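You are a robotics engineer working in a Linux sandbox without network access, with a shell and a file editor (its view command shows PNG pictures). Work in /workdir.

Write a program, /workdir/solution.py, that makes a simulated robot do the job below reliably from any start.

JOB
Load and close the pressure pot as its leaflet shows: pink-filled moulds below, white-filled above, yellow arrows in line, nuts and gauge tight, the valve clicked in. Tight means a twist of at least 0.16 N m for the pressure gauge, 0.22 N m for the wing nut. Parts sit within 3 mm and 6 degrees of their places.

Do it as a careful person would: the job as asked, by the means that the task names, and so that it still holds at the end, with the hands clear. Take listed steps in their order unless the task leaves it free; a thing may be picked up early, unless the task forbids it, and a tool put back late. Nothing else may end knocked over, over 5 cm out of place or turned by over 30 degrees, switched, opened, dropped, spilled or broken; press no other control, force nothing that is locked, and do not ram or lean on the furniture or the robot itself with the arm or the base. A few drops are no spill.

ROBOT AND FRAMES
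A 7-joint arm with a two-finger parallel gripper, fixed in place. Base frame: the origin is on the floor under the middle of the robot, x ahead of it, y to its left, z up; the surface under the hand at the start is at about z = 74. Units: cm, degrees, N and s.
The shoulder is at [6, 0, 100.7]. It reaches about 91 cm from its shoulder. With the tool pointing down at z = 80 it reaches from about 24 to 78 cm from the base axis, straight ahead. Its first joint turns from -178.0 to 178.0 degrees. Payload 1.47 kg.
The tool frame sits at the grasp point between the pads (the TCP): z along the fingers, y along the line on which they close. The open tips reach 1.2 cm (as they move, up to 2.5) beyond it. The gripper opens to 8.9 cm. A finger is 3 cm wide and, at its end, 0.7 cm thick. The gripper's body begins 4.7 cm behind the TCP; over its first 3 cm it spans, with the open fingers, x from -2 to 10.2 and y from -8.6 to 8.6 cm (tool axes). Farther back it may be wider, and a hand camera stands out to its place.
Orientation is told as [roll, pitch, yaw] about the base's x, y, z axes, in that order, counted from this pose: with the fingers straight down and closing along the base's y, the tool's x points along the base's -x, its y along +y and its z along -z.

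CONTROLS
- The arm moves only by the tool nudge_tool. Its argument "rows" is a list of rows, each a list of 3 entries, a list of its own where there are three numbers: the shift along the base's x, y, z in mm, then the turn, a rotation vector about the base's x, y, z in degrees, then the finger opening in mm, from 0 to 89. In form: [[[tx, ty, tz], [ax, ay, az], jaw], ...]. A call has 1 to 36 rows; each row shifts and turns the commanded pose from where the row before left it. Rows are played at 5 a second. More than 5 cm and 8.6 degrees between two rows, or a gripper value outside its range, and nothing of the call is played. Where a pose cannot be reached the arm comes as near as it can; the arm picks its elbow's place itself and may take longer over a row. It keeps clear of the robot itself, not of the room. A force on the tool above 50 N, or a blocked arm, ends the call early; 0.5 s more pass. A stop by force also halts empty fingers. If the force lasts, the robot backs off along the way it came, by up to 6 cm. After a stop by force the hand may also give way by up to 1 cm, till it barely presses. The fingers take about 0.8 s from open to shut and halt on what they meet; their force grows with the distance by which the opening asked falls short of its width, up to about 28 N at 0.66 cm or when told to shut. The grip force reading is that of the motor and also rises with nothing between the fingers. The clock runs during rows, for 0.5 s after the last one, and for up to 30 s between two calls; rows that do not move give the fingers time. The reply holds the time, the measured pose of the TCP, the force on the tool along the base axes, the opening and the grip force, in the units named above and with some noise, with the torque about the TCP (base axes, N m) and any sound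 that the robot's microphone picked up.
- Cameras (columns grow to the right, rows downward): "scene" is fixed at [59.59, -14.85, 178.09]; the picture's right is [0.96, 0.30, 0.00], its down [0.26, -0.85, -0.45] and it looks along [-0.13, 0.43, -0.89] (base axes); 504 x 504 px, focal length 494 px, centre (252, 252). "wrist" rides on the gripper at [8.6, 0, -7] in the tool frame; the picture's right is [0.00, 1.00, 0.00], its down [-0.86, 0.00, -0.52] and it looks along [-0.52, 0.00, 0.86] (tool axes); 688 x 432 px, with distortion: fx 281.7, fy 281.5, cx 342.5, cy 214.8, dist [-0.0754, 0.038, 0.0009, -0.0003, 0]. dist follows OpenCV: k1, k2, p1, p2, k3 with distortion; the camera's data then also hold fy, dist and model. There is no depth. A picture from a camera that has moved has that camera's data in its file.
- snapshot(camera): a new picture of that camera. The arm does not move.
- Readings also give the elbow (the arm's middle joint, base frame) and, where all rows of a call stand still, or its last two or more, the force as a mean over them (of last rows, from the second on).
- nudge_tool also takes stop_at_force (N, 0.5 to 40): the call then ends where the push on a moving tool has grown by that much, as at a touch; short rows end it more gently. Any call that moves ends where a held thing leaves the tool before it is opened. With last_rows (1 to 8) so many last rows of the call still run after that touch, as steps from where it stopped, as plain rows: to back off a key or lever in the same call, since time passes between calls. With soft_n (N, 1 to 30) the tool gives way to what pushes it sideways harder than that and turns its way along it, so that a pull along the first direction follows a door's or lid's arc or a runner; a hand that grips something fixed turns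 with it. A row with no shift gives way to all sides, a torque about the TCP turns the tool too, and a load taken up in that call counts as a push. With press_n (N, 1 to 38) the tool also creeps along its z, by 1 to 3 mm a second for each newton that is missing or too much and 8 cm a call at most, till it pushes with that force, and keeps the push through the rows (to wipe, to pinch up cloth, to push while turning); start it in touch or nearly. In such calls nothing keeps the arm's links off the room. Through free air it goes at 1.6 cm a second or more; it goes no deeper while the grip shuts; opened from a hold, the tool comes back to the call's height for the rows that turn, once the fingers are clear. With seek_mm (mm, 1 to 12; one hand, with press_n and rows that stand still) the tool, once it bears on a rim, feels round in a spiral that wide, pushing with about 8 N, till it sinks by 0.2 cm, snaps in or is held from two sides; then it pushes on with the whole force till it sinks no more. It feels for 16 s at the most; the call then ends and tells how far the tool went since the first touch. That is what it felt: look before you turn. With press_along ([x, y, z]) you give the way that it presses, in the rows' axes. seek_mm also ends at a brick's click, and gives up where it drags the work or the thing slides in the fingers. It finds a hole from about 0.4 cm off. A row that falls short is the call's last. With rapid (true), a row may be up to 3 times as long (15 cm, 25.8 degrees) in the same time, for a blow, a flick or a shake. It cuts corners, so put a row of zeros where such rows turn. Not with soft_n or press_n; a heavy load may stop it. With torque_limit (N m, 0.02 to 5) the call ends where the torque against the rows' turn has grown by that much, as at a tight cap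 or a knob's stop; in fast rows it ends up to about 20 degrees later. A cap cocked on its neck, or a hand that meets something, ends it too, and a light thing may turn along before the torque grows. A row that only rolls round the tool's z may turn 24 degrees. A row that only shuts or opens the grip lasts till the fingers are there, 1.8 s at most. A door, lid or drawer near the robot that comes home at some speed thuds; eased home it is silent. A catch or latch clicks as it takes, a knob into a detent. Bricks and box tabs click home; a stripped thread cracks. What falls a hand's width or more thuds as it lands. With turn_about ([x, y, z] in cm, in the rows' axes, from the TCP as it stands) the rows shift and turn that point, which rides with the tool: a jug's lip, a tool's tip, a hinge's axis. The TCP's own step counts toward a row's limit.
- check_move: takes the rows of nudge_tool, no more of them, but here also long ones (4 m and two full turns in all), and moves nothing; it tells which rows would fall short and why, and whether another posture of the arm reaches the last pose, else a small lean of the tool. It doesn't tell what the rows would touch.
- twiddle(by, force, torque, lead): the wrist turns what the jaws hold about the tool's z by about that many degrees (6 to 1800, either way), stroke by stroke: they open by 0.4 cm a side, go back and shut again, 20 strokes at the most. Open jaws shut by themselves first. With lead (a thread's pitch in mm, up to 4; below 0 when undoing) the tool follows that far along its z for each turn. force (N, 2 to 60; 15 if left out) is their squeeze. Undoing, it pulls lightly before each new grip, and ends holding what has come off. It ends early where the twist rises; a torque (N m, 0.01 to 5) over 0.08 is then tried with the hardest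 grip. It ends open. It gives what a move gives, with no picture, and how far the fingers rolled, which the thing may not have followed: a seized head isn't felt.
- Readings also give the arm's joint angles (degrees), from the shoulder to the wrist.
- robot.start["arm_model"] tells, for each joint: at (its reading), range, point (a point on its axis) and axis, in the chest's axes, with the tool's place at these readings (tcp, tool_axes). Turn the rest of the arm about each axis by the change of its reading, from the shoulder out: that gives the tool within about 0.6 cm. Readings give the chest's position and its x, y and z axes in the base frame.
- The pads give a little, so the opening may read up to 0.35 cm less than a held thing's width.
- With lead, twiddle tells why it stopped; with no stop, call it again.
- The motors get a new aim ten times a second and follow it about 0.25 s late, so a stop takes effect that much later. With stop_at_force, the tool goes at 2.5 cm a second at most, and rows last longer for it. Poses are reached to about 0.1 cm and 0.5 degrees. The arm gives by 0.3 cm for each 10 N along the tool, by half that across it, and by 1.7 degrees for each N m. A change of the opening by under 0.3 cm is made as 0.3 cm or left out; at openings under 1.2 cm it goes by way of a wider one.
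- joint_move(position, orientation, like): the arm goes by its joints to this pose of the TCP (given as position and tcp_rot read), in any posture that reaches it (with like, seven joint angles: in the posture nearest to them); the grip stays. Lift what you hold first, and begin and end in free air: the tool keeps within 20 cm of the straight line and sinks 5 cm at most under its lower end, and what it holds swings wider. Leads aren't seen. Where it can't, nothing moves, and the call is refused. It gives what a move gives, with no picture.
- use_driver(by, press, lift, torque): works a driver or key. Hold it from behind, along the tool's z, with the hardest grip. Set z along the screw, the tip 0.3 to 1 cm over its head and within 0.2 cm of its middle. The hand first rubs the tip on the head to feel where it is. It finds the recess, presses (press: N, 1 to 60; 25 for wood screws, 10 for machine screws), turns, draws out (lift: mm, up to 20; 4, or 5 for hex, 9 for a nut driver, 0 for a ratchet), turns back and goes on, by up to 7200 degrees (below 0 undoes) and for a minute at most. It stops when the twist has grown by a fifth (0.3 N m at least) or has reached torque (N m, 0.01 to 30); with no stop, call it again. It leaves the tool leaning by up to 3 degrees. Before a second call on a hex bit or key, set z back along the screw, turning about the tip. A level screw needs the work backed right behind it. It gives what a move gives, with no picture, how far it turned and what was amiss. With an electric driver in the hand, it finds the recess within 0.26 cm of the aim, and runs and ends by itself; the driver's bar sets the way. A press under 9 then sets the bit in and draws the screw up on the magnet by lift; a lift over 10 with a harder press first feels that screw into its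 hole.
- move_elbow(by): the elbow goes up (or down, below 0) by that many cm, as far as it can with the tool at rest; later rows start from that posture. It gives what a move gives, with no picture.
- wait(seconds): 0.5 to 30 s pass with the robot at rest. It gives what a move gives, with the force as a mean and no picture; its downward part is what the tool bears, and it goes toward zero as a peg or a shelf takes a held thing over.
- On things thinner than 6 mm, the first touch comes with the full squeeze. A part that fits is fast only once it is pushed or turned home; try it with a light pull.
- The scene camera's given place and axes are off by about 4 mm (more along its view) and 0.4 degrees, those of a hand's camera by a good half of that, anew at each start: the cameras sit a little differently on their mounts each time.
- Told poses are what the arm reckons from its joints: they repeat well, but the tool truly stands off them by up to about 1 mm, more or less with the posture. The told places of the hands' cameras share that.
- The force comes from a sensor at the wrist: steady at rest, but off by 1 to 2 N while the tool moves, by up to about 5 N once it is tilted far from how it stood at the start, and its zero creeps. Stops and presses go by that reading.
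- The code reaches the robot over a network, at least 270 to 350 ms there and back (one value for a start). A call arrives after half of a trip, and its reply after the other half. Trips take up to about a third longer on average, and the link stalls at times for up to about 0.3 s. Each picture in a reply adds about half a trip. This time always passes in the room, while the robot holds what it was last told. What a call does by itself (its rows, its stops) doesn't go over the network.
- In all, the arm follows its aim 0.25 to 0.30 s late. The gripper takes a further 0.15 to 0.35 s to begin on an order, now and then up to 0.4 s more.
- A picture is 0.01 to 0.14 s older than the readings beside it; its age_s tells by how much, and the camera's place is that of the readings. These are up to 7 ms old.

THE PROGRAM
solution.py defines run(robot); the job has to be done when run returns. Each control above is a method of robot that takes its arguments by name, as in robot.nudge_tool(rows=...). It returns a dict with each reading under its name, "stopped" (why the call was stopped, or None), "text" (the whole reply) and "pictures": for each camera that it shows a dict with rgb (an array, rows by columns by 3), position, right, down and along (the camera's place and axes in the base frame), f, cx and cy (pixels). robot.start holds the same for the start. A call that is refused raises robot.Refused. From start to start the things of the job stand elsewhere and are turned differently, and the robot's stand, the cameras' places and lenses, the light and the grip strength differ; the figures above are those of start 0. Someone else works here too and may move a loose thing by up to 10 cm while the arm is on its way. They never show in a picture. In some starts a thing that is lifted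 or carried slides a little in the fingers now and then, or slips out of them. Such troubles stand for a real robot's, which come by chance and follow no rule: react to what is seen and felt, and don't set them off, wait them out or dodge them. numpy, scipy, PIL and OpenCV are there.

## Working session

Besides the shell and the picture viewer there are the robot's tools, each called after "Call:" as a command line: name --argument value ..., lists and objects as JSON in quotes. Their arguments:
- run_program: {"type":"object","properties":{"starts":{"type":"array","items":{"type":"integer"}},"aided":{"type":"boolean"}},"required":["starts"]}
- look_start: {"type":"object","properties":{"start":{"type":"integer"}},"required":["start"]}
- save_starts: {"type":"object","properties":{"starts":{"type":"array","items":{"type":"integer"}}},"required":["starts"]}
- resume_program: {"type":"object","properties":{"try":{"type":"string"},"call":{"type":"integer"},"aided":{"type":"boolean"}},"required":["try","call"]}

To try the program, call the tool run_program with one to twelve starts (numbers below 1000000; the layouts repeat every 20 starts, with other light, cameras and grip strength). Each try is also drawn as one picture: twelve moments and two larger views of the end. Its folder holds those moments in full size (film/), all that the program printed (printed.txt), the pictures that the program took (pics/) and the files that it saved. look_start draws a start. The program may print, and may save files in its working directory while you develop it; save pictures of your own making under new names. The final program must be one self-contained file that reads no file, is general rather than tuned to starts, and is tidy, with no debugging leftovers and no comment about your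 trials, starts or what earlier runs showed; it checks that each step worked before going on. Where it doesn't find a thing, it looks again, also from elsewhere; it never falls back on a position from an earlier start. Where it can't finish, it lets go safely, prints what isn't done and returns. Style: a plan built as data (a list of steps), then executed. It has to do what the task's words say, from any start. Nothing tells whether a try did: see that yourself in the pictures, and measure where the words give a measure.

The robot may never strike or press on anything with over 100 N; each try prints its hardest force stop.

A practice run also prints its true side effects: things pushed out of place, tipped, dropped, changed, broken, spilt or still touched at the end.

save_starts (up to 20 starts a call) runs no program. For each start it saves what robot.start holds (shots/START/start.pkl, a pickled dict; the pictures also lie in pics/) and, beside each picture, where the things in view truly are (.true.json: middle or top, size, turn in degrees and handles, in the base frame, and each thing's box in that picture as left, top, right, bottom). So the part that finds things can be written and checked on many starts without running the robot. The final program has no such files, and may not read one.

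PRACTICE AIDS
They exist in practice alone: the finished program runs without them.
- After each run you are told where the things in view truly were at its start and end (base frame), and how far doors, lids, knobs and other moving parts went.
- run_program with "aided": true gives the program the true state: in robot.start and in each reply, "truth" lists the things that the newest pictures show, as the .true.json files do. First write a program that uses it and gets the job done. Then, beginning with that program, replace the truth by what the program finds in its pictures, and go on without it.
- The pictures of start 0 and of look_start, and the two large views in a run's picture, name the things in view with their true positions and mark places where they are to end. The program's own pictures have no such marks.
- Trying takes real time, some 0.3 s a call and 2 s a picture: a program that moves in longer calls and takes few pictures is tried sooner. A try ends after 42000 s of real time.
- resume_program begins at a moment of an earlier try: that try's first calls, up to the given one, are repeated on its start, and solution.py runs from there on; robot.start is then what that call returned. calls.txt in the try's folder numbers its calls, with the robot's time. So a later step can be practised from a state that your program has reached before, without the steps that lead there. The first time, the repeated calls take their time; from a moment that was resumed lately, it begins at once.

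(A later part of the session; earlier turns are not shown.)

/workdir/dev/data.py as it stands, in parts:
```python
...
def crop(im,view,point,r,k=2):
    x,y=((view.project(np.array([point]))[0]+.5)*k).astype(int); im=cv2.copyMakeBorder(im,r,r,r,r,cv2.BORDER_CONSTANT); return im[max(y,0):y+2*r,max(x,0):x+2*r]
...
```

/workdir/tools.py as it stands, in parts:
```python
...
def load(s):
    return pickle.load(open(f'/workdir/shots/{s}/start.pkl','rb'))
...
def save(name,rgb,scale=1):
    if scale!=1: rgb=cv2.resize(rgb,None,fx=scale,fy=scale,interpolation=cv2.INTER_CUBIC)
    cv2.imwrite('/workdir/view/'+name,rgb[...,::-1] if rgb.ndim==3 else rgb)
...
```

Call:
run_program --starts '[2016,2037,2058,2079,2080,2103,2126,2149]'

```text
start 2016: the program ran to its end; ended at 2615 s after 1337 calls; force stops 0; side effects: none; picture: runs/042_start2016/film.png
truly, at the start (base frame, cm): pressure pot base middle [43.6, 49.9, 79.4], turned -51.0 degrees; pot shelf middle [11.1, 49.2, 76.9], turned -35.0 degrees; pink-filled mould middle [19.0, 36.0, 74.8], turned -26.0 degrees; pink-filled mould middle [34.6, 33.0, 74.8], turned -35.0 degrees; white-filled mould middle [28.7, 27.2, 74.8], turned 152.0 degrees; white-filled mould middle [24.1, 42.2, 74.8], turned -27.0 degrees; pot barrel middle [27.0, 63.0, 77.7], turned 33.0 degrees; pot seal middle [2.5, 73.7, 74.5], turned -46.0 degrees; pot lid middle [46.7, 16.6, 75.4], turned 120.0 degrees; pressure gauge middle [62.6, 37.8, 75.8], turned 157.0 degrees; air valve middle [60.8, 2.9, 75.1], turned -61.0 degrees; wing nut middle [61.3, 22.3, 74.8], turned -62.0 degrees; wing nut middle [66.3, 33.3, 74.8], turned 39.0 degrees; wing nut middle [68.5, 28.0, 74.8], turned -127.0 degrees; wing nut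 middle [55.7, 40.2, 74.8], turned 147.0 degrees
truly, at the end (base frame, cm): pressure pot base middle [43.6, 49.9, 79.4], turned -52.0 degrees; pot barrel middle [44.1, 50.3, 78.9], turned 10.0 degrees; pot seal middle [44.1, 50.3, 82.5], turned -69.0 degrees; pot lid middle [44.0, 50.4, 84.5], turned -52.0 degrees; pressure gauge middle [41.2, 54.0, 86.0], turned -98.0 degrees; air valve middle [46.9, 46.8, 85.9], turned -63.0 degrees; wing nut middle [34.7, 52.8, 84.8], turned -49.0 degrees; wing nut middle [43.8, 60.0, 84.8], turned 104.0 degrees; wing nut middle [53.5, 47.8, 84.8], turned 27.0 degrees; wing nut middle [44.4, 40.6, 84.8], turned 169.0 degrees; pressure pot leaflet middle [55.0, 70.1, 87.3], turned -41.0 degrees; drilled block middle [54.1, 32.9, 74.9], turned -45.0 degrees
The pressure pot is loaded and closed.

start 2037: the program ran to its end; ended at 2352 s after 1155 calls; force stops 1, the hardest at 50 N; side effects: none; picture: runs/042_start2037/film.png
truly, at the start (base frame, cm): pressure pot base middle [56.0, 19.6, 79.4], turned 172.0 degrees; pot shelf middle [37.4, 44.6, 76.9], turned 21.0 degrees; pink-filled mould middle [32.2, 27.1, 74.8], turned 81.0 degrees; pink-filled mould middle [42.1, 12.9, 74.8], turned -90.0 degrees; white-filled mould middle [33.7, 15.1, 74.8], turned -30.0 degrees; white-filled mould middle [41.4, 24.8, 74.8], turned -98.0 degrees; pot barrel middle [59.0, 42.1, 77.7], turned 151.0 degrees; pot seal middle [52.4, 68.3, 74.5], turned 33.0 degrees; pot lid middle [41.0, -5.7, 75.4], turned 170.0 degrees; pressure gauge middle [67.0, -7.8, 75.8], turned 147.0 degrees; air valve middle [53.2, -28.7, 75.1], turned -79.0 degrees; wing nut middle [45.1, -26.6, 74.8], turned 17.0 degrees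; wing nut middle [66.6, -16.2, 74.8], turned 54.0 degrees; wing nut middle [54.6, -13.6, 74.8], turned -77.0 degrees; wing nut middle [51.1, -22.2, 74.8], turned -81.0 degrees; drilled block middle [56.5, 0.0, 74.9], turned -90.0 degrees
truly, at the end (base frame, cm): pressure pot base middle [56.0, 19.6, 79.4], turned 172.0 degrees; pot shelf middle [56.0, 19.0, 78.7], turned -8.0 degrees; pink-filled mould middle [56.4, 22.3, 76.6], turned -9.0 degrees; white-filled mould middle [56.4, 22.2, 79.6], turned 172.0 degrees; pot barrel middle [55.9, 18.9, 78.9], turned -83.0 degrees; pot seal middle [55.8, 18.9, 82.5], turned 34.0 degrees; pot lid middle [55.9, 19.0, 84.5], turned 172.0 degrees; pressure gauge middle [60.5, 18.3, 86.1], turned 176.0 degrees; air valve middle [51.4, 19.7, 85.9], turned 51.0 degrees; wing nut middle [64.5, 23.6, 84.8], turned 47.0 degrees; wing nut middle [62.8, 12.1, 84.8], turned 34.0 degrees; wing nut middle [49.1, 25.9, 84.8], turned -27.0 degrees; wing nut middle [47.4, 14.4, 84.8], turned -77.0 degrees; pressure pot leaflet middle [82.3, 25.9, 87.3], turned -86.0 degrees; drilled block middle [56.5, 0.0, 74.9], turned -90.0 degrees
The pressure pot is loaded and closed.

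start 2058: the program ran to its end; ended at 2397 s after 1196 calls; force stops 0; side effects: none; picture: runs/042_start2058/film.png
truly, at the start (base frame, cm): pressure pot base middle [43.2, 38.8, 79.4], turned -43.0 degrees; pot shelf middle [21.1, 31.6, 76.9], turned -44.0 degrees; pink-filled mould middle [1.4, 50.6, 74.8], turned 29.0 degrees; pink-filled mould middle [60.6, 32.6, 74.8], turned -116.0 degrees; white-filled mould middle [29.5, 18.5, 74.8], turned -46.0 degrees; white-filled mould middle [36.1, 25.3, 74.8], turned -67.0 degrees; pot barrel middle [29.7, 51.6, 77.7], turned 45.0 degrees; pot seal middle [12.5, 69.0, 74.5], turned -64.0 degrees; pot lid middle [47.8, 12.7, 75.4], turned 45.0 degrees; pressure gauge middle [55.4, 24.5, 76.7], turned -45.0 degrees; air valve middle [62.7, 8.0, 75.1], turned -148.0 degrees; wing nut middle [71.5, 22.5, 74.8], turned -35.0 degrees; wing nut middle [69.8, 4.0, 74.8], turned -40.0 degrees; wing nut middle [57.8, 2.1, 74.8], turned 94.0 degrees; wing nut middle [64.0, -0.8, 74.8], turned 173.0 degrees
truly, at the end (base frame, cm): pressure pot base middle [43.1, 38.8, 79.4], turned -43.0 degrees; pot shelf middle [43.5, 39.3, 78.7], turned -43.0 degrees; pink-filled mould middle [41.2, 36.9, 76.6], turned 137.0 degrees; pot barrel middle [43.5, 39.3, 78.9], turned 32.0 degrees; pot seal middle [43.5, 39.3, 82.5], turned -94.0 degrees; pot lid middle [43.5, 39.3, 84.5], turned -43.0 degrees; pressure gauge middle [40.2, 42.5, 86.1], turned -50.0 degrees; air valve middle [46.9, 36.2, 85.9], turned -37.0 degrees; wing nut middle [45.2, 29.7, 84.8], turned -121.0 degrees; wing nut middle [53.2, 38.2, 84.8], turned 95.0 degrees; wing nut middle [41.8, 48.9, 84.8], turned -132.0 degrees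; wing nut middle [33.9, 40.4, 84.8], turned -83.0 degrees; pressure pot leaflet middle [66.3, 50.8, 87.3], turned -48.0 degrees; drilled block middle [57.6, 22.3, 74.9], turned -45.0 degrees
The pressure pot is loaded and closed.

start 2079: the program ran to its end; ended at 2638 s after 1291 calls; force stops 0; side effects: none; picture: runs/042_start2079/film.png
truly, at the start (base frame, cm): pressure pot base middle [42.8, 42.4, 79.4], turned -41.0 degrees; pot shelf middle [15.5, 43.8, 76.9], turned -38.0 degrees; pink-filled mould middle [19.4, 26.9, 74.8], turned -36.0 degrees; pink-filled mould middle [36.5, 23.9, 74.8], turned -43.0 degrees; white-filled mould middle [29.8, 20.5, 74.8], turned -42.0 degrees; white-filled mould middle [29.4, 35.7, 74.8], turned -40.0 degrees; pot barrel middle [28.8, 56.2, 77.7], turned 48.0 degrees; pot seal middle [0.7, 64.0, 74.5], turned 29.0 degrees; pot lid middle [47.7, 12.9, 75.4], turned -50.0 degrees; pressure gauge middle [61.1, 29.4, 75.8], turned -40.0 degrees; air valve middle [64.8, 39.4, 75.1], turned -9.0 degrees; wing nut middle [35.7, 5.0, 74.8], turned 112.0 degrees; wing nut middle [59.3, 5.6, 74.8], turned 17.0 degrees; wing nut middle [68.7, 1.4, 74.8], turned 135.0 degrees; wing nut middle [76.0, 7.8, 74.8], turned -90.0 degrees
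truly, at the end (base frame, cm): pressure pot base middle [42.8, 42.4, 79.4], turned -41.0 degrees; pot shelf middle [43.2, 42.8, 78.7], turned 139.0 degrees; pink-filled mould middle [41.0, 40.4, 76.6], turned 139.0 degrees; pot barrel middle [43.2, 42.8, 78.9], turned 48.0 degrees; pot seal middle [43.1, 42.9, 82.5], turned -13.0 degrees; pot lid middle [43.2, 42.9, 84.5], turned -41.0 degrees; pressure gauge middle [39.7, 45.9, 86.0], turned 17.0 degrees; air valve middle [46.7, 39.9, 85.9], turned -40.0 degrees; wing nut middle [41.1, 52.3, 84.8], turned -151.0 degrees; wing nut middle [45.2, 33.3, 84.8], turned 118.0 degrees; wing nut middle [33.5, 43.6, 84.8], turned -100.0 degrees; wing nut middle [52.9, 42.1, 84.8], turned -127.0 degrees; pressure pot leaflet middle [50.3, 66.9, 87.3], turned -49.0 degrees; drilled block middle [54.1, 25.8, 74.9], turned -45.0 degrees
The pressure pot is loaded and closed.

start 2080: the program ran to its end; ended at 2581 s after 1271 calls; force stops 0; side effects: none; picture: runs/042_start2080/film.png
truly, at the start (base frame, cm): pressure pot base middle [47.8, 49.3, 79.4], turned 135.0 degrees; pot shelf middle [17.4, 48.1, 76.9], turned -46.0 degrees; pink-filled mould middle [23.3, 36.2, 74.8], turned -40.0 degrees; pink-filled mould middle [40.7, 33.2, 74.8], turned 52.0 degrees; white-filled mould middle [34.1, 26.1, 74.8], turned -42.0 degrees; white-filled mould middle [34.3, 39.7, 74.8], turned -16.0 degrees; pot barrel middle [33.2, 63.6, 77.7], turned 42.0 degrees; pot seal middle [16.2, 77.1, 74.5], turned 152.0 degrees; pot lid middle [50.1, 17.0, 75.4], turned -136.0 degrees; pressure gauge middle [62.6, 42.8, 75.8], turned -6.0 degrees; air valve middle [75.5, 40.7, 75.1], turned -19.0 degrees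; wing nut middle [63.9, -2.7, 74.8], turned 30.0 degrees; wing nut middle [72.8, 27.5, 74.8], turned 137.0 degrees; wing nut middle [60.5, 3.6, 74.8], turned 104.0 degrees; wing nut middle [77.7, 22.8, 74.8], turned 2.0 degrees; drilled block middle [61.2, 32.9, 74.9], turned -45.0 degrees
truly, at the end (base frame, cm): pressure pot base middle [47.8, 49.3, 79.4], turned 135.0 degrees; pot shelf middle [47.4, 49.0, 78.7], turned -45.0 degrees; pink-filled mould middle [45.2, 46.6, 76.6], turned -45.0 degrees; pot barrel middle [47.5, 48.9, 78.9], turned 26.0 degrees; pot seal middle [47.4, 48.9, 82.5], turned 180.0 degrees; pot lid middle [47.4, 48.9, 84.5], turned 136.0 degrees; pressure gauge middle [50.7, 45.7, 86.1], turned -62.0 degrees; air valve middle [44.1, 52.1, 85.9], turned -54.0 degrees; wing nut middle [57.0, 47.5, 84.8], turned -93.0 degrees; wing nut middle [45.9, 58.5, 84.8], turned 153.0 degrees; wing nut middle [37.8, 50.2, 84.8], turned 37.0 degrees; wing nut middle [48.9, 39.3, 84.8], turned -78.0 degrees; pressure pot leaflet middle [60.1, 72.0, 87.3], turned -40.0 degrees; drilled block middle [61.2, 32.9, 74.9], turned -45.0 degrees
The pressure pot is loaded and closed.

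start 2103: the program ran to its end; ended at 2597 s after 1330 calls; force stops 0; side effects: none; picture: runs/042_start2103/film.png
truly, at the start (base frame, cm): pressure pot base middle [49.1, 43.3, 79.4], turned -52.0 degrees; pot shelf middle [21.4, 42.0, 76.9], turned -50.0 degrees; pink-filled mould middle [25.0, 26.7, 74.8], turned -47.0 degrees; pink-filled mould middle [44.7, 21.1, 74.8], turned 42.0 degrees; white-filled mould middle [36.9, 24.0, 74.8], turned 72.0 degrees; white-filled mould middle [32.1, 34.1, 74.8], turned -53.0 degrees; pot barrel middle [33.2, 55.1, 77.7], turned 45.0 degrees; pot seal middle [9.5, 67.8, 74.5], turned 103.0 degrees; pot lid middle [55.6, 5.6, 75.4], turned 139.0 degrees; pressure gauge middle [61.8, 19.0, 75.8], turned -7.0 degrees; air valve middle [67.3, 30.6, 75.1], turned -19.0 degrees; wing nut middle [71.6, -0.3, 74.8], turned 169.0 degrees; wing nut middle [77.2, 24.0, 74.8], turned -87.0 degrees; wing nut middle [62.2, 37.0, 74.8], turned -119.0 degrees; wing nut middle [64.9, -13.2, 74.8], turned -72.0 degrees
truly, at the end (base frame, cm): pressure pot base middle [49.1, 43.3, 79.4], turned -52.0 degrees; pot shelf middle [49.7, 43.8, 78.7], turned -52.0 degrees; pink-filled mould middle [47.1, 41.8, 76.6], turned 128.0 degrees; pot barrel middle [49.6, 43.8, 78.9], turned 22.0 degrees; pot seal middle [49.6, 43.9, 82.5], turned 52.0 degrees; pot lid middle [49.6, 43.8, 84.5], turned -52.0 degrees; pressure gauge middle [46.8, 47.4, 86.0], turned 50.0 degrees; air valve middle [52.4, 40.1, 85.9], turned -63.0 degrees; wing nut middle [59.0, 41.1, 84.8], turned 12.0 degrees; wing nut middle [49.4, 53.4, 84.8], turned -111.0 degrees; wing nut middle [49.8, 34.0, 84.8], turned 60.0 degrees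; wing nut middle [40.3, 46.3, 84.8], turned -109.0 degrees; pressure pot leaflet middle [66.0, 61.1, 87.3], turned -49.0 degrees; drilled block middle [61.1, 24.5, 74.9], turned -42.0 degrees
The pressure pot is loaded and closed.

start 2126: the program ran to its end; ended at 2926 s after 1489 calls; force stops 0; side effects: none; picture: runs/042_start2126/film.png
truly, at the start (base frame, cm): pressure pot base middle [42.7, 49.8, 79.4], turned -45.0 degrees; pot shelf middle [15.4, 53.8, 76.9], turned -49.0 degrees; pink-filled mould middle [25.4, 38.9, 74.8], turned -35.0 degrees; pink-filled mould middle [36.1, 37.8, 74.8], turned -52.0 degrees; white-filled mould middle [32.0, 30.6, 74.8], turned -47.0 degrees; white-filled mould middle [28.1, 46.2, 74.8], turned -46.0 degrees; pot barrel middle [29.1, 64.9, 77.7], turned 45.0 degrees; pot seal middle [6.2, 74.5, 74.5], turned 173.0 degrees; pot lid middle [49.7, 25.2, 75.4], turned -40.0 degrees; pressure gauge middle [65.5, 10.5, 75.8], turned -105.0 degrees; air valve middle [51.5, 41.0, 75.1], turned 165.0 degrees; wing nut middle [59.9, 14.5, 74.8], turned -174.0 degrees; wing nut middle [67.2, 40.2, 74.8], turned -179.0 degrees; wing nut middle [60.6, 3.7, 74.8], turned -154.0 degrees; wing nut middle [55.5, 6.5, 74.8], turned 137.0 degrees; drilled block middle [57.6, 36.4, 74.9], turned -45.0 degrees
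truly, at the end (base frame, cm): pressure pot base middle [42.8, 49.8, 79.4], turned -45.0 degrees; pot shelf middle [43.3, 50.3, 78.7], turned -45.0 degrees; pink-filled mould middle [40.9, 47.9, 76.6], turned -45.0 degrees; white-filled mould middle [41.0, 48.0, 79.6], turned -45.0 degrees; pot barrel middle [43.2, 50.3, 78.9], turned 45.0 degrees; pot seal middle [43.2, 50.3, 82.5], turned 158.0 degrees; pot lid middle [43.3, 50.3, 84.5], turned -45.0 degrees; pressure gauge middle [40.0, 53.5, 86.1], turned 23.0 degrees; air valve middle [46.5, 47.0, 85.9], turned -53.0 degrees; wing nut middle [41.8, 59.9, 84.8], turned 106.0 degrees; wing nut middle [44.6, 40.6, 84.8], turned -89.0 degrees; wing nut middle [33.6, 51.7, 84.8], turned 69.0 degrees; wing nut middle [52.8, 48.8, 84.8], turned -6.0 degrees; pressure pot leaflet middle [52.0, 76.8, 87.3], turned -52.0 degrees; drilled block middle [58.0, 36.8, 74.9], turned -45.0 degrees
The pressure pot is loaded and closed.

start 2149: the program ran to its end; ended at 2610 s after 1345 calls; force stops 0; side effects: none; picture: runs/042_start2149/film.png
truly, at the start (base frame, cm): pressure pot base middle [46.3, 39.2, 79.4], turned -45.0 degrees; pot shelf middle [21.1, 44.1, 76.9], turned -45.0 degrees; pink-filled mould middle [27.8, 28.2, 74.8], turned 145.0 degrees; pink-filled mould middle [40.7, 25.2, 74.8], turned -49.0 degrees; white-filled mould middle [33.2, 19.8, 74.8], turned 47.0 degrees; white-filled mould middle [33.6, 32.4, 74.8], turned -42.0 degrees; pot barrel middle [34.7, 55.2, 77.7], turned 50.0 degrees; pot seal middle [5.8, 65.4, 74.5], turned -26.0 degrees; pot lid middle [50.5, 11.1, 75.4], turned -45.0 degrees; pressure gauge middle [66.0, 32.0, 75.8], turned 135.0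 degrees; air valve middle [49.9, 52.3, 75.1], turned 171.0 degrees; wing nut middle [68.7, 16.3, 74.8], turned -24.0 degrees; wing nut middle [78.5, 12.9, 74.8], turned -77.0 degrees; wing nut middle [62.7, -3.7, 74.8], turned 61.0 degrees; wing nut middle [84.7, 30.3, 74.8], turned -8.0 degrees
truly, at the end (base frame, cm): pressure pot base middle [46.1, 39.0, 79.4], turned -44.0 degrees; pot shelf middle [46.6, 39.5, 78.7], turned -45.0 degrees; pot barrel middle [46.5, 39.4, 78.9], turned 66.0 degrees; pot seal middle [46.5, 39.4, 82.5], turned -86.0 degrees; pot lid middle [46.6, 39.4, 84.5], turned -45.0 degrees; pressure gauge middle [43.3, 42.6, 86.1], turned -113.0 degrees; air valve middle [49.9, 36.2, 85.9], turned -55.0 degrees; wing nut middle [48.1, 29.8, 84.8], turned -166.0 degrees; wing nut middle [56.2, 38.1, 84.8], turned 81.0 degrees; wing nut middle [36.9, 40.8, 84.8], turned -96.0 degrees; wing nut middle [45.1, 49.0, 84.8], turned -160.0 degrees; pressure pot leaflet middle [68.8, 53.3, 87.3], turned -44.0 degrees; drilled block middle [61.2, 25.8, 74.9], turned -45.0 degrees
The pressure pot is loaded and closed.
```

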